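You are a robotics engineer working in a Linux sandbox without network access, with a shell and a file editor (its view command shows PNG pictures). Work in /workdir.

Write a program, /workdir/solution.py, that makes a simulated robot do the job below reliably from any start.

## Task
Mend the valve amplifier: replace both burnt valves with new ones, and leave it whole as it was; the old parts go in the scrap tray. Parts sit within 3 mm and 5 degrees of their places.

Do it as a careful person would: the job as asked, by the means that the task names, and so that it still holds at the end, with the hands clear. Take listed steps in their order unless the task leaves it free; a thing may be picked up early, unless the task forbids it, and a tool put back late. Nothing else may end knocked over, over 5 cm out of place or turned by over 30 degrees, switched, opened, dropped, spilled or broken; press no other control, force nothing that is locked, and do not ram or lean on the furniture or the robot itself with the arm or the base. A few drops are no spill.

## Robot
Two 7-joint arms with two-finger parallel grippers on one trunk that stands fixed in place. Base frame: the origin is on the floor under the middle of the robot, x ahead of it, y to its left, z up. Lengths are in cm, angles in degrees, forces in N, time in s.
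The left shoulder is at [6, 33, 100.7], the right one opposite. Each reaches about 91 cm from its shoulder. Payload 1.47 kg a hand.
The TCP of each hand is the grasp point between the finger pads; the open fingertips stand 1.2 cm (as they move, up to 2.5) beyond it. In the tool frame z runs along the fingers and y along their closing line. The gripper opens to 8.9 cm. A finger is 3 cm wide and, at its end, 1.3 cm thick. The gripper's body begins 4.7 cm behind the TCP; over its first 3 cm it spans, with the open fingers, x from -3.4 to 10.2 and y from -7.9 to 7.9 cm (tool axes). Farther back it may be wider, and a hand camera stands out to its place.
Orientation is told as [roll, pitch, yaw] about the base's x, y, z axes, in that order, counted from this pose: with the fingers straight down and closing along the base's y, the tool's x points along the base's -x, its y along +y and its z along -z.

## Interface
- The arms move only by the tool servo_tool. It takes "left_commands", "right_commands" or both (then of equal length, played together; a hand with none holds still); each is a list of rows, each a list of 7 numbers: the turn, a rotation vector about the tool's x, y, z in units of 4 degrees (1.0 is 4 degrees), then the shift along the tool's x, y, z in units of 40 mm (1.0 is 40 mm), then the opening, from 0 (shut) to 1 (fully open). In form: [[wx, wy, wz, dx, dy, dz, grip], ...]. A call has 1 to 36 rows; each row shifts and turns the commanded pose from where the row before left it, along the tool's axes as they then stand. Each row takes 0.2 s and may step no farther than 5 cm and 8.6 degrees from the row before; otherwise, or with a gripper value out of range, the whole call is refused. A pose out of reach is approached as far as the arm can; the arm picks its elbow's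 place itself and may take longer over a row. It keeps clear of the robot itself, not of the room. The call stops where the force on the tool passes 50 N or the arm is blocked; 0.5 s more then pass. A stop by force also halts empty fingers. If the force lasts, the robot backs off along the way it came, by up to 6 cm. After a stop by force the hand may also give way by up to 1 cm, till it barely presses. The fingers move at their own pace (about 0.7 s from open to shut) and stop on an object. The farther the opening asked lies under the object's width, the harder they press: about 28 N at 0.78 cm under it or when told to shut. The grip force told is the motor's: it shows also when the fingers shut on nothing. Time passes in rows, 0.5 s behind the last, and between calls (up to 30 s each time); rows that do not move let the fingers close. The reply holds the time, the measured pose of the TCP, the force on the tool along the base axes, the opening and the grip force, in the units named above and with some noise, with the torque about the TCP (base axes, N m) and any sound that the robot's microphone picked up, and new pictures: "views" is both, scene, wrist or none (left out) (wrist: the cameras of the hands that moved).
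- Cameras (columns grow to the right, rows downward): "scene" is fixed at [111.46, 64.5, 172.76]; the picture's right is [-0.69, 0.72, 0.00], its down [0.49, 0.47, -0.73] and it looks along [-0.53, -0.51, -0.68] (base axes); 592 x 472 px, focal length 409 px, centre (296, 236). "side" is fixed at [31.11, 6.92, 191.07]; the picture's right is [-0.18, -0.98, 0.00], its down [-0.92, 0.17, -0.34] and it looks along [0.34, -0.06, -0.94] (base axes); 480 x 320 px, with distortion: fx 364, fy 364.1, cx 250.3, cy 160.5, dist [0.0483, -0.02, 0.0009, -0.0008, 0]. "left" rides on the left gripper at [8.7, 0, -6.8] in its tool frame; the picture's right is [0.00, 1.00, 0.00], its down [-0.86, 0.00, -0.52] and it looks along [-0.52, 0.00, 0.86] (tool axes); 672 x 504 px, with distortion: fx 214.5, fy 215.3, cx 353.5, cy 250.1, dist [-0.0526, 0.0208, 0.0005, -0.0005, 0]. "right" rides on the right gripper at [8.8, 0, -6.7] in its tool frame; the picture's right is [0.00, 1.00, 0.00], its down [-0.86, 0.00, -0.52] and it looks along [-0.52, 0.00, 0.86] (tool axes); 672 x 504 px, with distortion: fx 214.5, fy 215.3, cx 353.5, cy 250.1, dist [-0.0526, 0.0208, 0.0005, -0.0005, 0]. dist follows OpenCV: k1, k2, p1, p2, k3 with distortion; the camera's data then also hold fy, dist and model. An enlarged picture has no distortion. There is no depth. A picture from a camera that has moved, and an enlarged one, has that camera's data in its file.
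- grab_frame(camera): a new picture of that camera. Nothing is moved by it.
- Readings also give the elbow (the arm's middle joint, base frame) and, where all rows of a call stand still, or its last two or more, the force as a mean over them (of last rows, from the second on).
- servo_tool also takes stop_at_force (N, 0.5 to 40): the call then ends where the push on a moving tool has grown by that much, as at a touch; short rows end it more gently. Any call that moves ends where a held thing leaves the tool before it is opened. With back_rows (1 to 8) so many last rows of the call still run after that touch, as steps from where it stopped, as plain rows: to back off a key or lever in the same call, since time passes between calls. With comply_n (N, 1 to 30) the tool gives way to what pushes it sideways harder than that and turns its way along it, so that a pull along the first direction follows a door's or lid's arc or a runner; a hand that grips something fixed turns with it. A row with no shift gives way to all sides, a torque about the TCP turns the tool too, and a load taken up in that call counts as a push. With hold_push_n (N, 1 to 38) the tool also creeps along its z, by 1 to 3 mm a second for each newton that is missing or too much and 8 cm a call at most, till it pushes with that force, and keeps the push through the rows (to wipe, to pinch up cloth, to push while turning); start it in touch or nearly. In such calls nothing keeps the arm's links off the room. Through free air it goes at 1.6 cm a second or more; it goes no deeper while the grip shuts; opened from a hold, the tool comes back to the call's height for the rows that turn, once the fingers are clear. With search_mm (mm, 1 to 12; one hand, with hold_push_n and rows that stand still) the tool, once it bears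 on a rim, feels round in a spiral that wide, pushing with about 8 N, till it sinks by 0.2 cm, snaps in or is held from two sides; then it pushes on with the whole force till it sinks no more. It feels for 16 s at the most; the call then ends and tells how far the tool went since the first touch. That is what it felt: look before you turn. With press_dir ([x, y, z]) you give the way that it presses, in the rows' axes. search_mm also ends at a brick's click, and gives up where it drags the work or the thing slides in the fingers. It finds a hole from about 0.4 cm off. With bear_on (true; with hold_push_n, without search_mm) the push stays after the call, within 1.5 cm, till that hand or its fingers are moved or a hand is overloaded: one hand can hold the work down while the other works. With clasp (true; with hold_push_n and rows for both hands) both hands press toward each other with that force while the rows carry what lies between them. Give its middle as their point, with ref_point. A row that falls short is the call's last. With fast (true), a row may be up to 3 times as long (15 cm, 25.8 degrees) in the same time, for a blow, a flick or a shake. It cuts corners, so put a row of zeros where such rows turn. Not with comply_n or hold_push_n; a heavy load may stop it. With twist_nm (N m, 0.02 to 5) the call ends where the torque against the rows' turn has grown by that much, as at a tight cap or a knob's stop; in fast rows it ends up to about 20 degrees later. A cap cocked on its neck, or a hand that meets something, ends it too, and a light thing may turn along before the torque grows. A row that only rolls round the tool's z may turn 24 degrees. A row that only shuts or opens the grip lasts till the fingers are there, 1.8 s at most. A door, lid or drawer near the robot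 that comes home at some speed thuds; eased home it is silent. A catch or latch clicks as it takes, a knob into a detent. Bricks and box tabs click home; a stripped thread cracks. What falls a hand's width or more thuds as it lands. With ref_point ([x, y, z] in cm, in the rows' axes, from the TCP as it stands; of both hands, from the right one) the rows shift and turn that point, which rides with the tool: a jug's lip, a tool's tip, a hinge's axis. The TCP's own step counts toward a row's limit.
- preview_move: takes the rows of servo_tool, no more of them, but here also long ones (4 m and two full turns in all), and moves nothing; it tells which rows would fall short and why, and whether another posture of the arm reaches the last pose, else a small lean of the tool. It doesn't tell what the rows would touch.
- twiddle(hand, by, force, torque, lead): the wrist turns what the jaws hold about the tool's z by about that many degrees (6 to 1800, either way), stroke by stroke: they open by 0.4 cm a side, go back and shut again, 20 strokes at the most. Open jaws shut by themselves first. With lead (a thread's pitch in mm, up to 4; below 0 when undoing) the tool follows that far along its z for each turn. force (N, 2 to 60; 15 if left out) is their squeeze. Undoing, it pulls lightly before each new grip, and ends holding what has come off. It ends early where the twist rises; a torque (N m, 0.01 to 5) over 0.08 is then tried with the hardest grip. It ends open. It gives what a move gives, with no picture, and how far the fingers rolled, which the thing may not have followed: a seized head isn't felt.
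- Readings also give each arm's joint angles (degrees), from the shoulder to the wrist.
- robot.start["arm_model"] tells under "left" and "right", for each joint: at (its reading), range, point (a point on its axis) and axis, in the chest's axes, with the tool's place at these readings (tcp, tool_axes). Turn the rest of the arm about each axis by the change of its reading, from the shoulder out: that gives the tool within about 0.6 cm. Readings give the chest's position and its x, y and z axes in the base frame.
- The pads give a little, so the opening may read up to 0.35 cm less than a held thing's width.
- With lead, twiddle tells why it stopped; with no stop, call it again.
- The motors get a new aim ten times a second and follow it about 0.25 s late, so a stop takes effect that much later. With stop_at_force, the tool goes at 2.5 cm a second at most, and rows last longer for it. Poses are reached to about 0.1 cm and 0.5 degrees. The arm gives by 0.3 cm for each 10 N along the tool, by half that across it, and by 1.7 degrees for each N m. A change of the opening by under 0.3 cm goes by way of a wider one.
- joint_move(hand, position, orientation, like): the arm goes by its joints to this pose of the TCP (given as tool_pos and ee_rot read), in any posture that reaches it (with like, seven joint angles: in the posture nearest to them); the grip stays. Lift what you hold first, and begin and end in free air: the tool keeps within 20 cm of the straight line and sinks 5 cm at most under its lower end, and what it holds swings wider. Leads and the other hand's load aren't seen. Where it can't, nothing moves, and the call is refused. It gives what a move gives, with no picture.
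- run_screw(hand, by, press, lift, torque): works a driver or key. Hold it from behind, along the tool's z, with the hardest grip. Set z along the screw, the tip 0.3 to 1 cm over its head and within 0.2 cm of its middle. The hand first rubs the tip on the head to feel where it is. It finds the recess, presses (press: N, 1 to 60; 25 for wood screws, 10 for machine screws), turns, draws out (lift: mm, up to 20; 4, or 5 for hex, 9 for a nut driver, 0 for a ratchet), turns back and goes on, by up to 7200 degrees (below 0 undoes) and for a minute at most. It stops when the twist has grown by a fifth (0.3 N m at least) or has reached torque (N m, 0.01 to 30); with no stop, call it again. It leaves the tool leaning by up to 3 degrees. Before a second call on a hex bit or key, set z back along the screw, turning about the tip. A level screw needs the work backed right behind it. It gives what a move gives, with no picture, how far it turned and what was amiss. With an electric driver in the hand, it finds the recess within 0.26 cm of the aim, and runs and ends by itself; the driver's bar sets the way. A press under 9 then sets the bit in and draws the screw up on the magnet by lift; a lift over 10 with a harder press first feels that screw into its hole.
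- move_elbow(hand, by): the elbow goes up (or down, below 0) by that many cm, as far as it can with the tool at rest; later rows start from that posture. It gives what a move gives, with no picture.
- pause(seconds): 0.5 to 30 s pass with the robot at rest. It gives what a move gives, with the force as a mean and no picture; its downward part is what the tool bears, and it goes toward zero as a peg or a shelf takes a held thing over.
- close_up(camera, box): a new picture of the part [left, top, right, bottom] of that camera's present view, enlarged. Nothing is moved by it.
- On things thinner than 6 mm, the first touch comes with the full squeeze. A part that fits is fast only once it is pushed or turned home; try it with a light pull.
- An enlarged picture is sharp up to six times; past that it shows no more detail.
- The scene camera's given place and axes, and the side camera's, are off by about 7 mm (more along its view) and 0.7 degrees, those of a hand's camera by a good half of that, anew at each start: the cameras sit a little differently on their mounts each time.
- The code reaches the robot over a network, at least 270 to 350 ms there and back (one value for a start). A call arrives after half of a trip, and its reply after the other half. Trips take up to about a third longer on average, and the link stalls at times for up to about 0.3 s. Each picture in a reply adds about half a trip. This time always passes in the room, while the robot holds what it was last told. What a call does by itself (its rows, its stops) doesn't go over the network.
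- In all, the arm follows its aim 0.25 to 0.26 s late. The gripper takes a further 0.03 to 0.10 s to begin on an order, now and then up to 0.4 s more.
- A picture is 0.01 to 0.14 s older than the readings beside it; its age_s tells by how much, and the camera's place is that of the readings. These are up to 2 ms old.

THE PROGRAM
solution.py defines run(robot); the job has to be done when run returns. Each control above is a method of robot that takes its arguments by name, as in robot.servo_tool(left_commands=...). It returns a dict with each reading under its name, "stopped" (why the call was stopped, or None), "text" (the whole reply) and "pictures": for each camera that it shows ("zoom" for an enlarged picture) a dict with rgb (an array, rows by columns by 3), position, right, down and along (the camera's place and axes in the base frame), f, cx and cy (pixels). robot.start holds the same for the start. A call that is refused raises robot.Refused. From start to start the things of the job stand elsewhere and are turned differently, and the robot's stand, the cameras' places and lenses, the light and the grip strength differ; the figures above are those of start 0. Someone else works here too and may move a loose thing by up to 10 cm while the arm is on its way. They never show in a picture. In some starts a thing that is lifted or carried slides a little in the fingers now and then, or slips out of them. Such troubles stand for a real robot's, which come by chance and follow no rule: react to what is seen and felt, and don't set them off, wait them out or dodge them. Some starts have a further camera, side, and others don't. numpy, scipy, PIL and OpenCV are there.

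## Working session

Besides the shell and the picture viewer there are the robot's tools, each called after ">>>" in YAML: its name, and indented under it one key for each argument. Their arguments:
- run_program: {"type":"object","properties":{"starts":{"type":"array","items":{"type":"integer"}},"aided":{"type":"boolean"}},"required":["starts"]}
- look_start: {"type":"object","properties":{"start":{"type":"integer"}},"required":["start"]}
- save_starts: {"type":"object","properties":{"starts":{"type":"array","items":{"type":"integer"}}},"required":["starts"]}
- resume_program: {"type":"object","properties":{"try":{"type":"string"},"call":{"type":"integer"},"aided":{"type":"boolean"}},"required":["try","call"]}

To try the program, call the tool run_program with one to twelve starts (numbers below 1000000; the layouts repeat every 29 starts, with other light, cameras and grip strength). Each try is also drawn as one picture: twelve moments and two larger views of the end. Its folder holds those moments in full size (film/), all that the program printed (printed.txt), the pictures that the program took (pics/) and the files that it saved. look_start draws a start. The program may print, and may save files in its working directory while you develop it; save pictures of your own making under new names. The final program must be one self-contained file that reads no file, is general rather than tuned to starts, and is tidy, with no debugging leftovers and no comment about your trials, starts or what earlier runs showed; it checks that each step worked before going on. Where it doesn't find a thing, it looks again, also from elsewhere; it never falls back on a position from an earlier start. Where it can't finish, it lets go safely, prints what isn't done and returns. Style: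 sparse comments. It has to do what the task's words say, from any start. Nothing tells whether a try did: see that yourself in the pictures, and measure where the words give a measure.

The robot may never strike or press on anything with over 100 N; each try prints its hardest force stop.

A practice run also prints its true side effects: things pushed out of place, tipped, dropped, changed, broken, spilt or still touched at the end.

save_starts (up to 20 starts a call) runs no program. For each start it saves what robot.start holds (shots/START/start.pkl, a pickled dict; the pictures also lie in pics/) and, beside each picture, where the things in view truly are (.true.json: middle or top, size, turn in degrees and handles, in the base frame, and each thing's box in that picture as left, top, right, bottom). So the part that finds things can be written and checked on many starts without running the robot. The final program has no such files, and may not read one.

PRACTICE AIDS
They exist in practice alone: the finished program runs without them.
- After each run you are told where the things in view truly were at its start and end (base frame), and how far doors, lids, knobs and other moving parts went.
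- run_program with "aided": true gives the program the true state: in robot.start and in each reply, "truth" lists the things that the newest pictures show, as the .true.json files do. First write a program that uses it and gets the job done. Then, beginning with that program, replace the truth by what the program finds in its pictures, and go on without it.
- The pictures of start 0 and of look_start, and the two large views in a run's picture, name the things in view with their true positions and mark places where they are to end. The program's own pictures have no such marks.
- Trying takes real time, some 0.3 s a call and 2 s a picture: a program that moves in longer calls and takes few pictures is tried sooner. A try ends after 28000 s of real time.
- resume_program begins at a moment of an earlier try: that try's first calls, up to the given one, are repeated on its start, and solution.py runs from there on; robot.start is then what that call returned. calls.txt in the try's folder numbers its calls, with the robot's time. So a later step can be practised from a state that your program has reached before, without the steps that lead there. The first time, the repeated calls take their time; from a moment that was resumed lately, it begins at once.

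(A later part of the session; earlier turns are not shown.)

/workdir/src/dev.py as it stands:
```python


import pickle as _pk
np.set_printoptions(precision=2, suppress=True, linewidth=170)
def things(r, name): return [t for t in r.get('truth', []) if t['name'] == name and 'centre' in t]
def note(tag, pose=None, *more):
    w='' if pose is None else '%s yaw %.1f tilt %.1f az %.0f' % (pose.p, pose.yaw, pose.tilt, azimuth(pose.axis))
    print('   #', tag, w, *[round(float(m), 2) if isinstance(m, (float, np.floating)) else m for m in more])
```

View /workdir/v/m1.png

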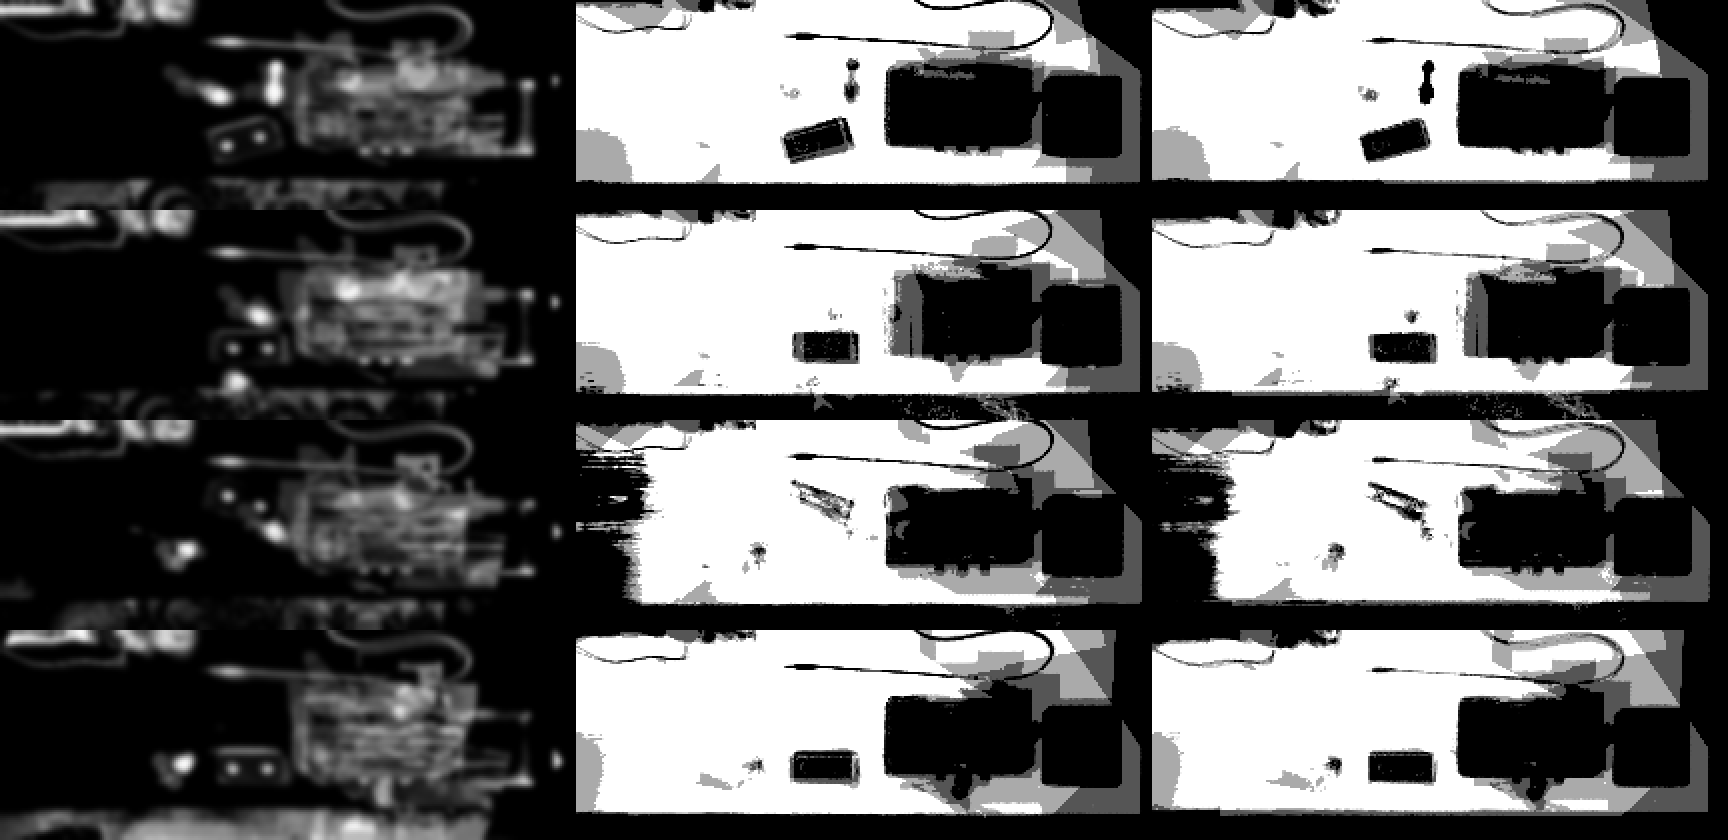

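```bash
cd /workdir && ls && cat mk.sh && wc -l src/* && cat src/a_geom.py src/b_arm.py
```

```text
dl.py
kin.py
lib.py
mk.sh
mont.py
pics
runs
shots
solution.py
src
start0
summ.py
summ.txt
t1.py
t10.py
t11.py
t12.py
t13.py
t14.py
t15.py
t16.py
t2.py
t3.py
t4.py
t5.py
t6.py
t7.py
t8.py
t9.py
util.py
v
#!/bin/bash
cd /workdir
cat src/[a-k]_*.py src/dev.py > lib.py
[ -n "$1" ] && cat lib.py src/$1.py > solution.py
true
  190 src/a_geom.py
  166 src/b_arm.py
  158 src/c_view.py
   61 src/d_cal.py
    8 src/dev.py
   33 src/e1.py
   54 src/e2.py
   66 src/e_fit.py
   62 src/f_shapes.py
  181 src/g_bench.py
   52 src/x0.py
   38 src/x1.py
 1069 total
"""Replace the two burnt power valves of the amplifier. Lengths in cm, angles in degrees."""
import copy
import itertools
from functools import cached_property, lru_cache

import cv2
import numpy as np
from scipy import ndimage
from scipy.optimize import least_squares
from scipy.spatial.transform import Rotation

UP = np.array([0.0, 0.0, 1.0])
FINGERS_DOWN = np.diag([-1.0, 1.0, -1.0])
FULL_OPENING = 8.9


class Trouble(Exception):
    """A step did not work."""


# ---------------------------------------------------------------- geometry

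def vec(*xs):
    return np.array(xs, float)


def norm(v):
    return float(np.linalg.norm(v))


def unit(v):
    return np.asarray(v, float) / np.linalg.norm(v, axis=-1, keepdims=True)


def spin(rotvec):
    """Rotation matrix of a rotation vector in radians."""
    return cv2.Rodrigues(np.asarray(rotvec, float))[0]


def turn_of(R):
    return Rotation.from_matrix(R).as_rotvec()


def yaw_matrix(deg):
    return spin(UP * np.radians(deg))


def heading(deg):
    return vec(np.cos(np.radians(deg)), np.sin(np.radians(deg)), 0)


def azimuth(v):
    return float(np.degrees(np.arctan2(v[1], v[0])))


def angle(a, b):
    return float(np.degrees(np.arccos(np.clip(unit(a) @ unit(b), -1, 1))))


def wrap(deg):
    return (deg + 180) % 360 - 180


def leaning(az, lean):
    """Tool axes with the camera toward azimuth az and the fingers leaning that way."""
    s, c = np.sin(np.radians(lean)), np.cos(np.radians(lean))
    x, z = c * heading(az) + s * UP, s * heading(az) - c * UP
    return np.column_stack([x, np.cross(z, x), z])


class Pose:
    def __init__(self, p, R=None):
        self.p = np.array(p, float)
        self.R = np.eye(3) if R is None else np.array(R, float)

    def __call__(self, pts):
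        return np.asarray(pts, float) @ self.R.T + self.p

    def __mul__(self, other):
        return Pose(self(other.p), self.R @ other.R)

    def inv(self):
        return Pose(-self.R.T @ self.p, self.R.T)

    def moved(self, d):
        return Pose(self.p + d, self.R)

    def raised(self, dz):
        return self.moved(dz * UP)

    def at_height(self, z):
        return self.raised(z - self.p[2])

    def toward(self, other, t):
        return Pose(self.p + t * (other.p - self.p), self.R @ spin(t * turn_of(self.R.T @ other.R)))

    def turn_to(self, other):
        return np.degrees(norm(turn_of(self.R.T @ other.R)))

    @property
    def yaw(self):
        return azimuth(self.R[:, 0])

    @property
    def axis(self):
        return self.R[:, 2]

    @property
    def tilt(self):
        return angle(self.axis, UP)


ORIGIN = Pose((0, 0, 0))


def upright(p, yaw=0.0):
    return Pose(p, yaw_matrix(yaw))


def box_corners(lo, hi):
    return np.array(list(itertools.product(*zip(lo, hi))), float)


class Box:
    def __init__(self, pose, lo, hi):
        self.pose, self.lo, self.hi = pose, vec(*lo), vec(*hi)
        self.middle, self.reach = pose((self.lo + self.hi) / 2), norm(self.hi - self.lo) / 2

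    def distance(self, pts):
        q = np.abs((pts - self.pose.p) @ self.pose.R - (self.lo + self.hi) / 2) - (self.hi - self.lo) / 2
        return np.linalg.norm(np.maximum(q, 0), axis=-1) + np.minimum(q.max(-1), 0)

    def corners(self):
        return self.pose(box_corners(self.lo, self.hi))

    def skin(self):
        axes = [np.linspace(a, b, int(np.ceil(b - a)) + 1) for a, b in zip(self.lo, self.hi)]
        pts = np.stack(np.meshgrid(*axes), -1).reshape(-1, 3)
        return self.pose(pts[(np.isclose(pts, self.lo) | np.isclose(pts, self.hi)).any(1)])


class Rod(Box):
    """A cylinder about the z axis of a pose."""

    def __init__(self, pose, radius, z0, z1):
        super().__init__(pose, (-radius, -radius, z0), (radius, radius, z1))

    def distance(self, pts):
        d = (pts - self.pose.p) @ self.pose.R
        q = np.stack([np.hypot(d[..., 0], d[..., 1]) - self.hi[0],
                      np.maximum(self.lo[2] - d[..., 2], d[..., 2] - self.hi[2])], -1)
        return np.linalg.norm(np.maximum(q, 0), axis=-1) + np.minimum(q.max(-1), 0)

    def corners(self):
        rim = [self.hi[0] * heading(a) for a in range(0, 360, 30)]
        return self.pose([r + z * UP for r in rim for z in (self.lo[2], self.hi[2])])

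    def skin(self):
        low, high = self.corners()[::2], self.corners()[1::2]
        return np.concatenate([low + t * (high - low) for t in np.linspace(0, 1, int(self.hi[2] - self.lo[2]) + 2)])


def finger_reach(opening):
    """How far the fingertips stand beyond the TCP."""
    return float(np.interp(opening, [0, 1.4, 3, 5, 7, FULL_OPENING], [2.4, 2.45, 2.4, 2.25, 1.85, 1.2]))


def finger_boxes(opening):
    w, tip = opening / 2, finger_reach(opening)
    one = [((-1.5, w, tip - 4.2), (1.5, w + 0.65, tip)),
           ((-0.9, w, tip - 4.6), (0.9, w + 1.35, tip - 0.8)),
           ((-1.4, w, tip - 5.6), (1.4, w + 2.3, tip - 3.9)),
           ((-1.4, min(w + 0.3, 1.6), -5), (1.4, w + 3.5, tip - 5.2))]
    return one + [((lo[0], -hi[1], lo[2]), (hi[0], -lo[1], hi[2])) for lo, hi in one]


PALM = ((-3.4, -5.2, -17), (3.6, 5.2, -4.7))
KNUCKLES = ((-0.9, -8.8, -9.3), (0.9, 8.8, -4.4))
FITTINGS = [((7.6, -1.5, -10.3), (11.2, 1.5, -6.5)), ((3.6, -0.7, -13), (8.5, 0.7, -9)),
            ((-5.7, -2.5, -12.3), (-3, 2.5, -8.1))]


@lru_cache(maxsize=None)
def hand_skin(opening):
    return np.concatenate([Box(ORIGIN, *b).skin() for b in finger_boxes(opening) + [PALM, KNUCKLES] + FITTINGS])


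def finger_drop(lean):
    """How far the shut fingers' lowest corner lies under the TCP."""
    return 2.45 * np.cos(np.radians(lean)) + 1.5 * abs(np.sin(np.radians(lean)))


# ---------------------------------------------------------------- arms

LINK_RADIUS = 5.0


class Arm:
    """One arm: its readings, its kinematics and its basic motions."""

    def __init__(self, robot, side, readings):
        self.robot, self.side, self.readings = robot, side, readings
        model = robot.start["arm_model"][side]
        self.rest = np.array(model["at"], float)
        self.limits = np.array(model["range"], float)
        self.pivots = np.array(model["point"], float)
        self.axes = unit(np.array(model["axis"], float))
        self.flange = Pose(model["tcp"], Rotation.from_matrix(np.array(model["tool_axes"]).T).as_matrix())
        self.chest = np.array(robot.start["chest position"], float)
        self.shoulder = self.chest + self.pivots[0]
        self.aim = self.pose
        self.opening = min(self.width, FULL_OPENING)
        pic = robot.start["pictures"][side]
        self.camera = self.pose.inv() * View(pic).pose
        self.text = ""
        self.load = self.held = None
        self.outward = np.sign(self.shoulder[1])
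        self.elbow_room = max(self.swing(self.joints) + 0.3, 14.0)

    def reading(self, name):
        return np.array(self.readings[f"{self.side}_{name}"], float)

    @property
    def pose(self):
        turn = Rotation.from_euler("xyz", self.reading("ee_rot"), degrees=True)
        return Pose(self.reading("tool_pos"), turn.as_matrix() @ FINGERS_DOWN)

    @property
    def width(self):
        return float(self.reading("grip_width"))

    @property
    def joints(self):
        return self.reading("joint angles")

    def bearing(self, point):
        return azimuth(point - self.shoulder)

    def forward(self, q):
        """Tool pose, joint points and joint axes at joint angles q."""
        R, t, points, axes = np.eye(3), self.chest, [], []
        for pivot, axis, change in zip(self.pivots, self.axes, np.radians(q - self.rest)):
            points.append(R @ pivot + t)
            axes.append(R @ axis)
            R = R @ spin(axis * change)
            t = points[-1] - R @ pivot
        return Pose(t, R) * self.flange, np.array(points), np.array(axes)

    def solve(self, pose, seed):
        """Joint angles for a pose with the third joint kept as in seed; None if out of comfortable reach."""
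        q, free = np.array(seed, float), [0, 1, 3, 4, 5, 6]
        for _ in range(40):
            tool, points, axes = self.forward(q)
            error = np.r_[pose.p - tool.p, 20 * turn_of(pose.R @ tool.R.T)]
            if norm(error) < 0.02:
                q[[0, 4, 6]] = wrap(q[[0, 4, 6]])
                inside = np.all(q > self.limits[:, 0] + 14) and np.all(q < self.limits[:, 1] - 14)
                return q if inside and q[3] > 43 else None
            J = np.vstack([np.cross(axes, tool.p - points).T, 20 * axes.T])[:, free]
            step = np.linalg.solve(J.T @ J + np.eye(6), J.T @ error)
            q[free] += np.degrees(step * min(1, 0.5 / np.abs(step).max()))
        return None

    def posture(self, pose):
        """Joint angles for a pose with the elbow straight up, or None."""
        mirror = np.sign(self.axes[0, 2])
        wrist = pose.p - 24.7 * pose.axis
        if norm(wrist - self.shoulder) > 72:
            return None
        bearing = self.bearing(wrist)
        roll = wrap(-mirror * (azimuth(pose.R[:, 1]) + 90 - bearing))
        return self.solve(pose, [mirror * bearing, 10, 0, 95, 0, 75, roll])

    def links(self, q):
        """Centres of balls that cover the links."""
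        tool, points, axes = self.forward(q)
        chain = [points[1], points[2], points[3], points[4], points[6]]
        balls = [a + t * (b - a) for a, b in zip(chain, chain[1:]) for t in (0.25, 0.5, 0.75, 1)]
        return np.array(balls + [points[3] - 6.5 * axes[3], points[6] - 8 * tool.axis])

    def swing(self, q):
        """How far the links stand out sideways beyond the shoulder."""
        return ((self.links(q)[:, 1] - self.shoulder[1]) * self.outward).max() + LINK_RADIUS

    def call(self, name, **arguments):
        reply = getattr(self.robot, name)(**arguments)
        self.readings.update({k: v for k, v in reply.items() if k.startswith(("left_", "right_"))})
        self.text = reply["text"]
        return reply

    def servo(self, rows, **options):
        return self.call("servo_tool", **{self.side + "_commands": rows}, **options)["stopped"]

    def row(self, turn=(0, 0, 0), shift=(0, 0, 0)):
        return [*(float(a) / 4 for a in np.degrees(turn)), *(float(d) / 4 for d in shift), self.opening / FULL_OPENING]

    def line(self, *goals, step=3.0, **options):
        """Go along straight lines through the goals; gives the reason of a stop, or None."""
        path = [self.aim]
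        for goal in goals:
            last = path[-1]
            n = max(1, norm(goal.p - last.p) / step, last.turn_to(goal) / 6)
            path += [last.toward(goal, t) for t in np.linspace(0, 1, int(np.ceil(n)) + 1)[1:]]
        for first in range(0, len(path) - 1, 36):
            part = path[first:first + 37]
            steps = [a.inv() * b for a, b in zip(part, part[1:])]
            stopped = self.servo([self.row(turn_of(s.R), s.p) for s in steps], **options)
            self.aim = part[-1]
            if stopped or norm(self.aim.p - self.pose.p) > 0.5 or self.aim.turn_to(self.pose) > 1.5:
                self.aim = self.pose
                return stopped or ("fell short" if norm(part[-1].p - self.pose.p) > 1.5 else None)
        return None

    def settle(self, goal):
        """Go to a pose nearby, and take up most of what is left over."""
        self.line(goal, step=1.5)
        if norm(goal.p - self.pose.p) > 0.08 or goal.turn_to(self.pose) > 0.3:
            self.line(self.aim.toward(self.aim * self.pose.inv() * goal, 0.8))
            self.aim = goal

    def press(self, force, **options):
        """Push straight down."""
        down = (self.pose.R.T @ -UP).tolist()
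        self.servo([self.row()] * 3, hold_push_n=force, press_dir=down, **options)
        self.aim = self.pose

    def jump(self, pose, q):
        """Go to a pose by the joints."""
        angles = Rotation.from_matrix(pose.R @ FINGERS_DOWN).as_euler("xyz", degrees=True)
        stopped = self.call("joint_move", hand=self.side, position=pose.p.tolist(), orientation=angles.tolist(),
                            like=np.asarray(q).tolist())["stopped"]
        self.aim = self.pose if stopped else pose
        return stopped

    def grip(self, opening):
        self.opening = opening
        self.servo([self.row()])

    def look(self):
        return View(self.call("grab_frame", camera=self.side)["pictures"][self.side], self)

    def zoom(self, points, margin=1.15):
        """An enlarged picture that shows the points."""
        wide = View(self.robot.start["pictures"][self.side])
        wide.pose = self.pose * self.camera
        uv, size = wide.project(points), vec(*wide.size)
        scale = np.clip((np.ptp(uv, axis=0) * margin / size).max(), 1 / 6, 1)
        half = size * scale / 2
        centre = np.clip((uv.min(0) + uv.max(0)) / 2, half, size - half)
        box = np.round(np.r_[centre - half, centre + half]).astype(int).tolist()
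        return View(self.call("close_up", camera=self.side, box=box)["pictures"]["zoom"], self)

    def eye_pose(self, target, distance, az, lean):
        """The tool pose from which the camera sees the target in its middle."""
        R = leaning(az, lean)
        return Pose(target - R @ (self.camera.p + distance * self.camera.axis), R)
```

```bash
cd /workdir && cat src/c_view.py src/d_cal.py src/e_fit.py
```

```text
# ---------------------------------------------------------------- pictures

class View:
    """A picture with its camera; for a hand's camera also the hand as it stood."""

    def __init__(self, pic, arm=None):
        self.rgb = np.asarray(pic["rgb"])[..., :3]
        self.size = self.rgb.shape[1::-1]
        self.focal = vec(pic["f"], pic.get("fy", pic["f"]))
        self.centre = vec(pic["cx"], pic["cy"]) - 0.5
        self.dist = np.array(pic.get("dist", np.zeros(5)), float)
        axes = np.column_stack([pic["right"], pic["down"], pic["along"]])
        self.pose = Pose(pic["position"], Rotation.from_matrix(axes).as_matrix())
        self.free = np.ones(self.rgb.shape[:2], np.uint8)
        self.tool, self.fields = None, {}
        if arm:
            self.tool, self.pose = arm.pose, arm.pose * arm.camera
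            hand = self.cover([Box(self.tool, *b) for b in finger_boxes(arm.width) + [PALM, KNUCKLES]])
            self.free = 1 - cv2.dilate(hand, np.ones((2 * int(self.focal[0] / 70) + 1,) * 2))

    @cached_property
    def tints(self):
        """Saturation toward red, and hue from red (0) to yellow (1)."""
        r, g, b = np.moveaxis(cv2.GaussianBlur(self.rgb.astype(np.float32), (0, 0), 0.7), -1, 0)
        return (r - b) / (r + 8), (g - b) / (np.abs(r - b) + 8)

    @cached_property
    def wood_tint(self):
        sat, hue = self.tints
        likely = (sat > 0.55) & (hue > 0.25) & (hue < 0.5) & (self.rgb[..., 0] > 60) & (self.rgb[..., 0] < 240)
        if likely.sum() < 500:
            return 0.8, 0.37, 180.0
        return np.median(sat[likely]), np.median(hue[likely]), np.median(self.rgb[likely, 0])

    @cached_property
    def wood(self):
        """Where the bare desk shows, from 0 to 1."""
        (sat, hue), (sat0, hue0, _) = self.tints, self.wood_tint
        red = cv2.GaussianBlur(self.rgb[..., 0], (0, 0), 0.7)
        around = cv2.morphologyEx(red, cv2.MORPH_CLOSE, np.ones((int(self.focal[0] / 20),) * 2))
        glare = np.clip((red - 235.0) / 12, 0, 1)
        warm = (sat > (0.72 - 0.5 * glare) * sat0) & (hue > hue0 - 0.12) & (hue < hue0 + 0.1 + 0.4 * glare)
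        return (warm & (red > 0.7 * around)).astype(np.float32)

    @cached_property
    def odd(self):
        """Where something small is darker or greyer than what is around it, from 0 to 1."""
        image = cv2.GaussianBlur(self.rgb.astype(np.float32), (0, 0), 0.7)
        kernel = np.ones((int(self.focal[0] / 6),) * 2)
        drops = [1 - layer / cv2.morphologyEx(layer, cv2.MORPH_CLOSE, kernel)
                 for layer in (image[..., 0] + 10, np.maximum(image[..., 0] - image[..., 2], 0) + 15)]
        return np.clip((np.maximum(*drops) - 0.25) / 0.35, 0, 1)

    @cached_property
    def red(self):
        sat, hue = self.tints
        return ((sat > 0.45) & (hue < 0.19)).astype(np.float32)

    def project(self, pts):
        c = (np.asarray(pts, float) - self.pose.p) @ self.pose.R
        depth = np.maximum(c[..., 2], 0.3)
        x, y = c[..., 0] / depth, c[..., 1] / depth
        if self.dist.any():
            k1, k2, p1, p2, k3 = self.dist
            r2 = np.minimum(x * x + y * y, 5)
            g = 1 + r2 * (k1 + r2 * (k2 + r2 * k3))
            x, y = x * g + 2 * p1 * x * y + p2 * (r2 + 2 * x * x), y * g + 2 * p2 * x * y + p1 * (r2 + 2 * y * y)
        return np.stack([x, y], -1) * self.focal + self.centre

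    def cover(self, solids):
        """Mask of the pixels that the solids cover."""
        mask = np.zeros(self.rgb.shape[:2], np.uint8)
        for solid in solids:
            corners = solid.corners()
            pts = np.concatenate([corners + t * (c - corners) for c in corners for t in (0.2, 0.5)] + [corners])
            pts = pts[(pts - self.pose.p) @ self.pose.axis > 0.5]
            if len(pts) > 2:
                hull = cv2.convexHull(np.clip(self.project(pts), -2e4, 2e4).round().astype(np.int32))
                cv2.fillConvexPoly(mask, hull, 1)
        return mask

    def sample(self, image, pts):
        return pick(image, self.project(pts))

    def without(self, solids):
        """The same picture, with what the solids cover left out."""
        view = copy.copy(self)
        view.free, view.fields = self.free * (1 - cv2.dilate(self.cover(solids), np.ones((5, 5)))), {}
        return view

    def edges(self, blur):
        """Edge directions (as doubled angles, of length up to 1), spread over blur pixels; and the map's scale."""
        octave = max(0, round(2 * np.log2(blur)))
        if octave not in self.fields:
            size = tuple(int(n / max(1, 2 ** (octave / 2 - 1))) for n in self.size)
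            scale = vec(*size) / self.size
            image = cv2.resize(np.sqrt(self.rgb + np.float32(4)), size, interpolation=cv2.INTER_AREA)
            image = cv2.GaussianBlur(image, (0, 0), 0.8)
            slope = cv2.Sobel(image, -1, 1, 0, scale=1 / 8) + 1j * cv2.Sobel(image, -1, 0, 1, scale=1 / 8)
            doubled = (slope ** 2).sum(-1)
            power, across = np.abs(doubled) + 1e-6, np.exp(0.5j * np.angle(doubled))
            level, here = np.log(power), np.moveaxis(np.indices(size[::-1])[::-1], 0, -1)
            ahead, behind = (pick(level, here + k * np.dstack([across.real, across.imag])) for k in (1, -1))
            ridge = np.clip(1 - np.abs(ahead - behind) / np.maximum(4 * level - 2 * ahead - 2 * behind, 1e-6), 0, 1)
            field = doubled * ridge / (power + 0.1) * cv2.resize(self.free, size, interpolation=cv2.INTER_NEAREST)
            sigma = 2 ** (octave / 2) * scale[0]
            field = cv2.GaussianBlur(np.dstack([field.real, field.imag]).astype(np.float32), (0, 0), sigma) * sigma * 2.7
            self.fields[octave] = field / (1 + (field ** 2).sum(-1, keepdims=True) ** 2) ** 0.25, scale
        return self.fields[octave]

    def response(self, dashes, blur):
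        """How well short line pieces lie on edges, from -1 to 1 each; blur is in cm."""
        depth = np.median((dashes[..., 0, :] - self.pose.p) @ self.pose.axis)
        field, scale = self.edges(blur * self.focal[0] / max(depth, 5))
        uv = self.project(dashes)
        dx, dy = np.moveaxis(uv[..., 1, :] - uv[..., 0, :], -1, 0)
        found = pick(field, (uv[..., 0, :] + 0.5) * scale - 0.5)
        return (found[..., 0] * (dy * dy - dx * dx) - found[..., 1] * 2 * dx * dy) / (dx * dx + dy * dy + 1e-12)


def pick(image, uv):
    """Values of an image at pixel positions of any shape; zero outside."""
    flat = np.asarray(uv, np.float32).reshape(-1, 2)
    padded = np.pad(flat, ((0, -len(flat) % 1024), (0, 0))).reshape(-1, 1024, 2)
    values = cv2.remap(image, padded, None, cv2.INTER_LINEAR).reshape(-1, *image.shape[2:])
    return values[:len(flat)].reshape(*np.shape(uv)[:-1], *image.shape[2:])


def grid(xs, ys, z):
    return np.stack(np.broadcast_arrays(xs[:, None], ys[None, :], float(z)), -1)


def gather(views, name, pts):
    """A colour class at points in each view; NaN where a view doesn't see the point."""
    layers = []
    for view in views:
        uv, ray = view.project(pts), pts - view.pose.p
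        seen = (pick(view.free, uv) > 0) & (ray @ view.pose.axis > 5) & (-ray[..., 2] > 0.45 * np.linalg.norm(ray, axis=-1))
        layers.append(np.where(seen, pick(getattr(view, name), uv), np.nan))
    return np.array(layers)


def mean_seen(layers, unseen=0.0):
    count = np.isfinite(layers).sum(0)
    return np.where(count > 0, np.nansum(layers, 0) / np.maximum(count, 1), unseen).astype(np.float32)


def best_block(inside, xs, ys, size, band=3.0):
    """The middle of the block of this size that is best filled and best set off, and how well it is."""
    cell = xs[1] - xs[0]
    inner, outer = (ndimage.uniform_filter(inside, [round((s + 2 * b) / cell) for s in size], mode="nearest")
                    for b in (0, band))
    share = size[0] * size[1] / ((size[0] + 2 * band) * (size[1] + 2 * band))
    score = inner - (outer - share * inner) / (1 - share)
    i, j = np.unravel_index(score.argmax(), score.shape)
    return vec(xs[i], ys[j], 0), float(score[i, j])


def grain(view, pts):
    """The wood grain at points of the desk, and where it is seen well."""
    sat, hue = view.tints
    wood = ((sat > 0.45) & (hue > 0.22) & (hue < 0.52)).astype(np.uint8) * view.free
    level = np.log(view.sample(view.rgb.astype(np.float32).sum(-1), pts) + 10)
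    fine = cv2.GaussianBlur(level, (0, 0), 0.8) - cv2.GaussianBlur(level, (0, 0), 3)
    ray = pts - view.pose.p
    steep = np.linalg.norm(ray, axis=-1) < 1.6 * np.abs(ray[..., 2])
    good = cv2.erode(((view.sample(wood, pts) > 0) & (np.abs(fine) < 0.08) & steep).astype(np.uint8), np.ones((9, 9)))
    return fine * good, good


def patch_shift(patch, area):
    """Where a patch lies in an area, from its middle, with a weight matrix; None if that is unclear."""
    fit = cv2.matchTemplate(area, patch, cv2.TM_CCOEFF_NORMED)
    i, j = np.unravel_index(fit.argmax(), fit.shape)
    if fit[i, j] < 0.6 or min(i, j) == 0 or max(i, j) == len(fit) - 1:
        return None
    f = fit[i - 1:i + 2, j - 1:j + 2].astype(float)
    slope = vec(f[2, 1] - f[0, 1], f[1, 2] - f[1, 0]) / 2
    twist = (f[2, 0] + f[0, 2] - f[2, 2] - f[0, 0]) / 4
    bend = np.array([[2 * f[1, 1] - f[2, 1] - f[0, 1], twist], [twist, 2 * f[1, 1] - f[1, 2] - f[1, 0]]])
    if np.linalg.eigvalsh(bend)[0] < 0.01:
        return None
    return vec(i, j) - len(fit) // 2 + np.linalg.solve(bend, slope), np.linalg.cholesky(bend).T


def calibrate(arm, views, centre):
    """Correct the camera's mounting till the desk's grain agrees in all views; gives the desk's height."""
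    cell, half, height = 0.125, 16, centre[2]
    xs, ys = centre[0] + np.arange(-18, 30, cell), centre[1] + np.arange(-40, 76, cell)
    for reach in (15, 4):
        maps, m, matches = [grain(v, grid(xs, ys, height)) for v in views], half + reach, []
        for (a, (fine_a, good_a)), (b, (fine_b, good_b)) in itertools.combinations(enumerate(maps), 2):
            both = cv2.blur((good_a * good_b).astype(np.float32), (2 * half + 1,) * 2)
            for i, j in itertools.product(range(m, len(xs) - m, 24), range(m, len(ys) - m, 24)):
                found = both[i, j] > 0.8 and patch_shift(fine_a[i - half:i + half + 1, j - half:j + half + 1],
                                                         fine_b[i - m:i + m + 1, j - m:j + m + 1])
                if found:
                    p = vec(xs[i], ys[j], height)
                    rays = [views[a].pose.inv()(p), views[b].pose.inv()(p + cell * vec(*found[0], 0))]
                    matches.append(((a, b), rays, found[1]))
        if len(matches) < 60:
            raise Trouble("too little of the desk is in view to check the camera")
        pairs, rays, weights = map(np.array, zip(*matches))
        eyes, turns = np.array([v.pose.p for v in views])[pairs], np.array([v.pose.R for v in views])[pairs]

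        def mismatch(x):
            eye, way = eyes + turns @ x[:3], np.einsum("nkij,nkj->nki", turns, rays @ spin(x[3:6] / 40).T)
            hit = eye + way * (height + x[6] - eye[..., 2:]) / way[..., 2:]
            return np.r_[np.einsum("nij,nj->ni", weights, (hit[:, 0] - hit[:, 1])[:, :2]).ravel() / 0.02, x / 0.4]

        x = np.zeros(7)
        for scale in (8, 1):
            x = least_squares(mismatch, x, loss="cauchy", f_scale=scale).x
        arm.camera, height = arm.camera * Pose(x[:3], spin(x[3:6] / 40)), height + x[6]
        for view in views:
            view.pose = view.tool * arm.camera
    return height


# ---------------------------------------------------------------- fitting outlines

def line(a, b, step=0.6):
    """A straight edge as short dashes."""
    a, b = vec(*a), vec(*b)
    n = max(2, round(norm(b - a) / step))
    pts = a + np.outer((np.arange(n) + 0.5) / n, b - a)
    return np.stack([pts, pts + 0.1 * unit(b - a)], 1)


def rectangle(x0, x1, y0, y1, z, step=0.6, trim=0.0):
    return np.concatenate([line((x, y0 + trim, z), (x, y1 - trim, z), step) for x in (x0, x1)]
                          + [line((x0 + trim, y, z), (x1 - trim, y, z), step) for y in (y0, y1)])


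def arc(radius, z, n=24, middle=0.0, half=np.pi):
    a = middle + half * ((2 * np.arange(n)[:, None] + 1) / n - 1) + vec(-0.0, 0.04)
    return np.stack([radius * np.cos(a), radius * np.sin(a), np.full_like(a, z)], -1)


def mirrored(*parts):
    """The parts with their mirror images in x and y."""
    dashes = np.concatenate(parts)
    return np.concatenate([dashes * vec(sx, sy, 1) for sx in (1, -1) for sy in (1, -1)])


def dashes_of(outline, pose, view):
    return outline(pose.inv()(view.pose.p)) if callable(outline) else outline


def quality(views, outline, pose, blur=0.08):
    """The share of an outline's visible part that lies on edges; it drops where little is visible."""
    dashes = [pose(dashes_of(outline, pose, v)) for v in views]
    hits = sum(v.response(d, blur).sum() for v, d in zip(views, dashes))
    seen = sum(int(v.sample(v.free, d[:, 0]).sum()) for v, d in zip(views, dashes))
    return float(hits / max(seen, 0.4 * sum(map(len, dashes))))


def fit(views, outline, pose, spread, fine=0.04):
    """The pose at which an outline best lies on the views' edges, and its quality.

    spread bounds the search: shifts along and turns about the pose's own axes."""
    rng = np.random.default_rng(0)
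    size = np.linalg.norm(dashes_of(outline, pose, views[0])[:, 0].std(0))
    units = vec(1, 1, 1, *[1 / size] * 3)
    span = np.r_[spread[:3], np.radians(spread[3:])] / units
    blur = float(np.clip(span.max() / 5, 2 * fine, 0.9))
    x = rng.uniform(-1, 1, (int(np.clip(np.prod(np.maximum(2.5 * span / blur, 1)), 300, 12000)), 6)) * span
    x[0], best = 0, pose
    for blur in np.r_[np.geomspace(blur, fine, int(2.5 * np.log2(blur / fine)) + 3), fine, fine]:
        moves, score = x * units, -0.01 * ((x / np.maximum(span, 1e-6)) ** 2).sum(1)
        turns = (Rotation.from_matrix(pose.R) * Rotation.from_rotvec(moves[:, 3:])).as_matrix()
        places = pose(moves[:, :3])
        for view in views:
            dashes = dashes_of(outline, best, view)
            for k in range(0, len(x), 1000):
                placed = dashes.reshape(-1, 3) @ turns[k:k + 1000].transpose(0, 2, 1) + places[k:k + 1000, None]
                score[k:k + 1000] += view.response(placed.reshape(-1, *dashes.shape), blur).mean(1) / len(views)
        order = np.argsort(-score)[:30]
        best, kept = Pose(places[order[0]], turns[order[0]]), x[order]
        a, b, c = kept[rng.integers(30, size=(3, 300))]
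        x = a + 0.5 * (b - c) * (rng.random((300, 1)) < 0.5) + 0.8 * blur * rng.normal(size=(300, 6)) * rng.random((300, 1))
        x = np.clip(np.vstack([kept, x]), -span, span)
    return best, quality(views, outline, best, 2 * fine)
```

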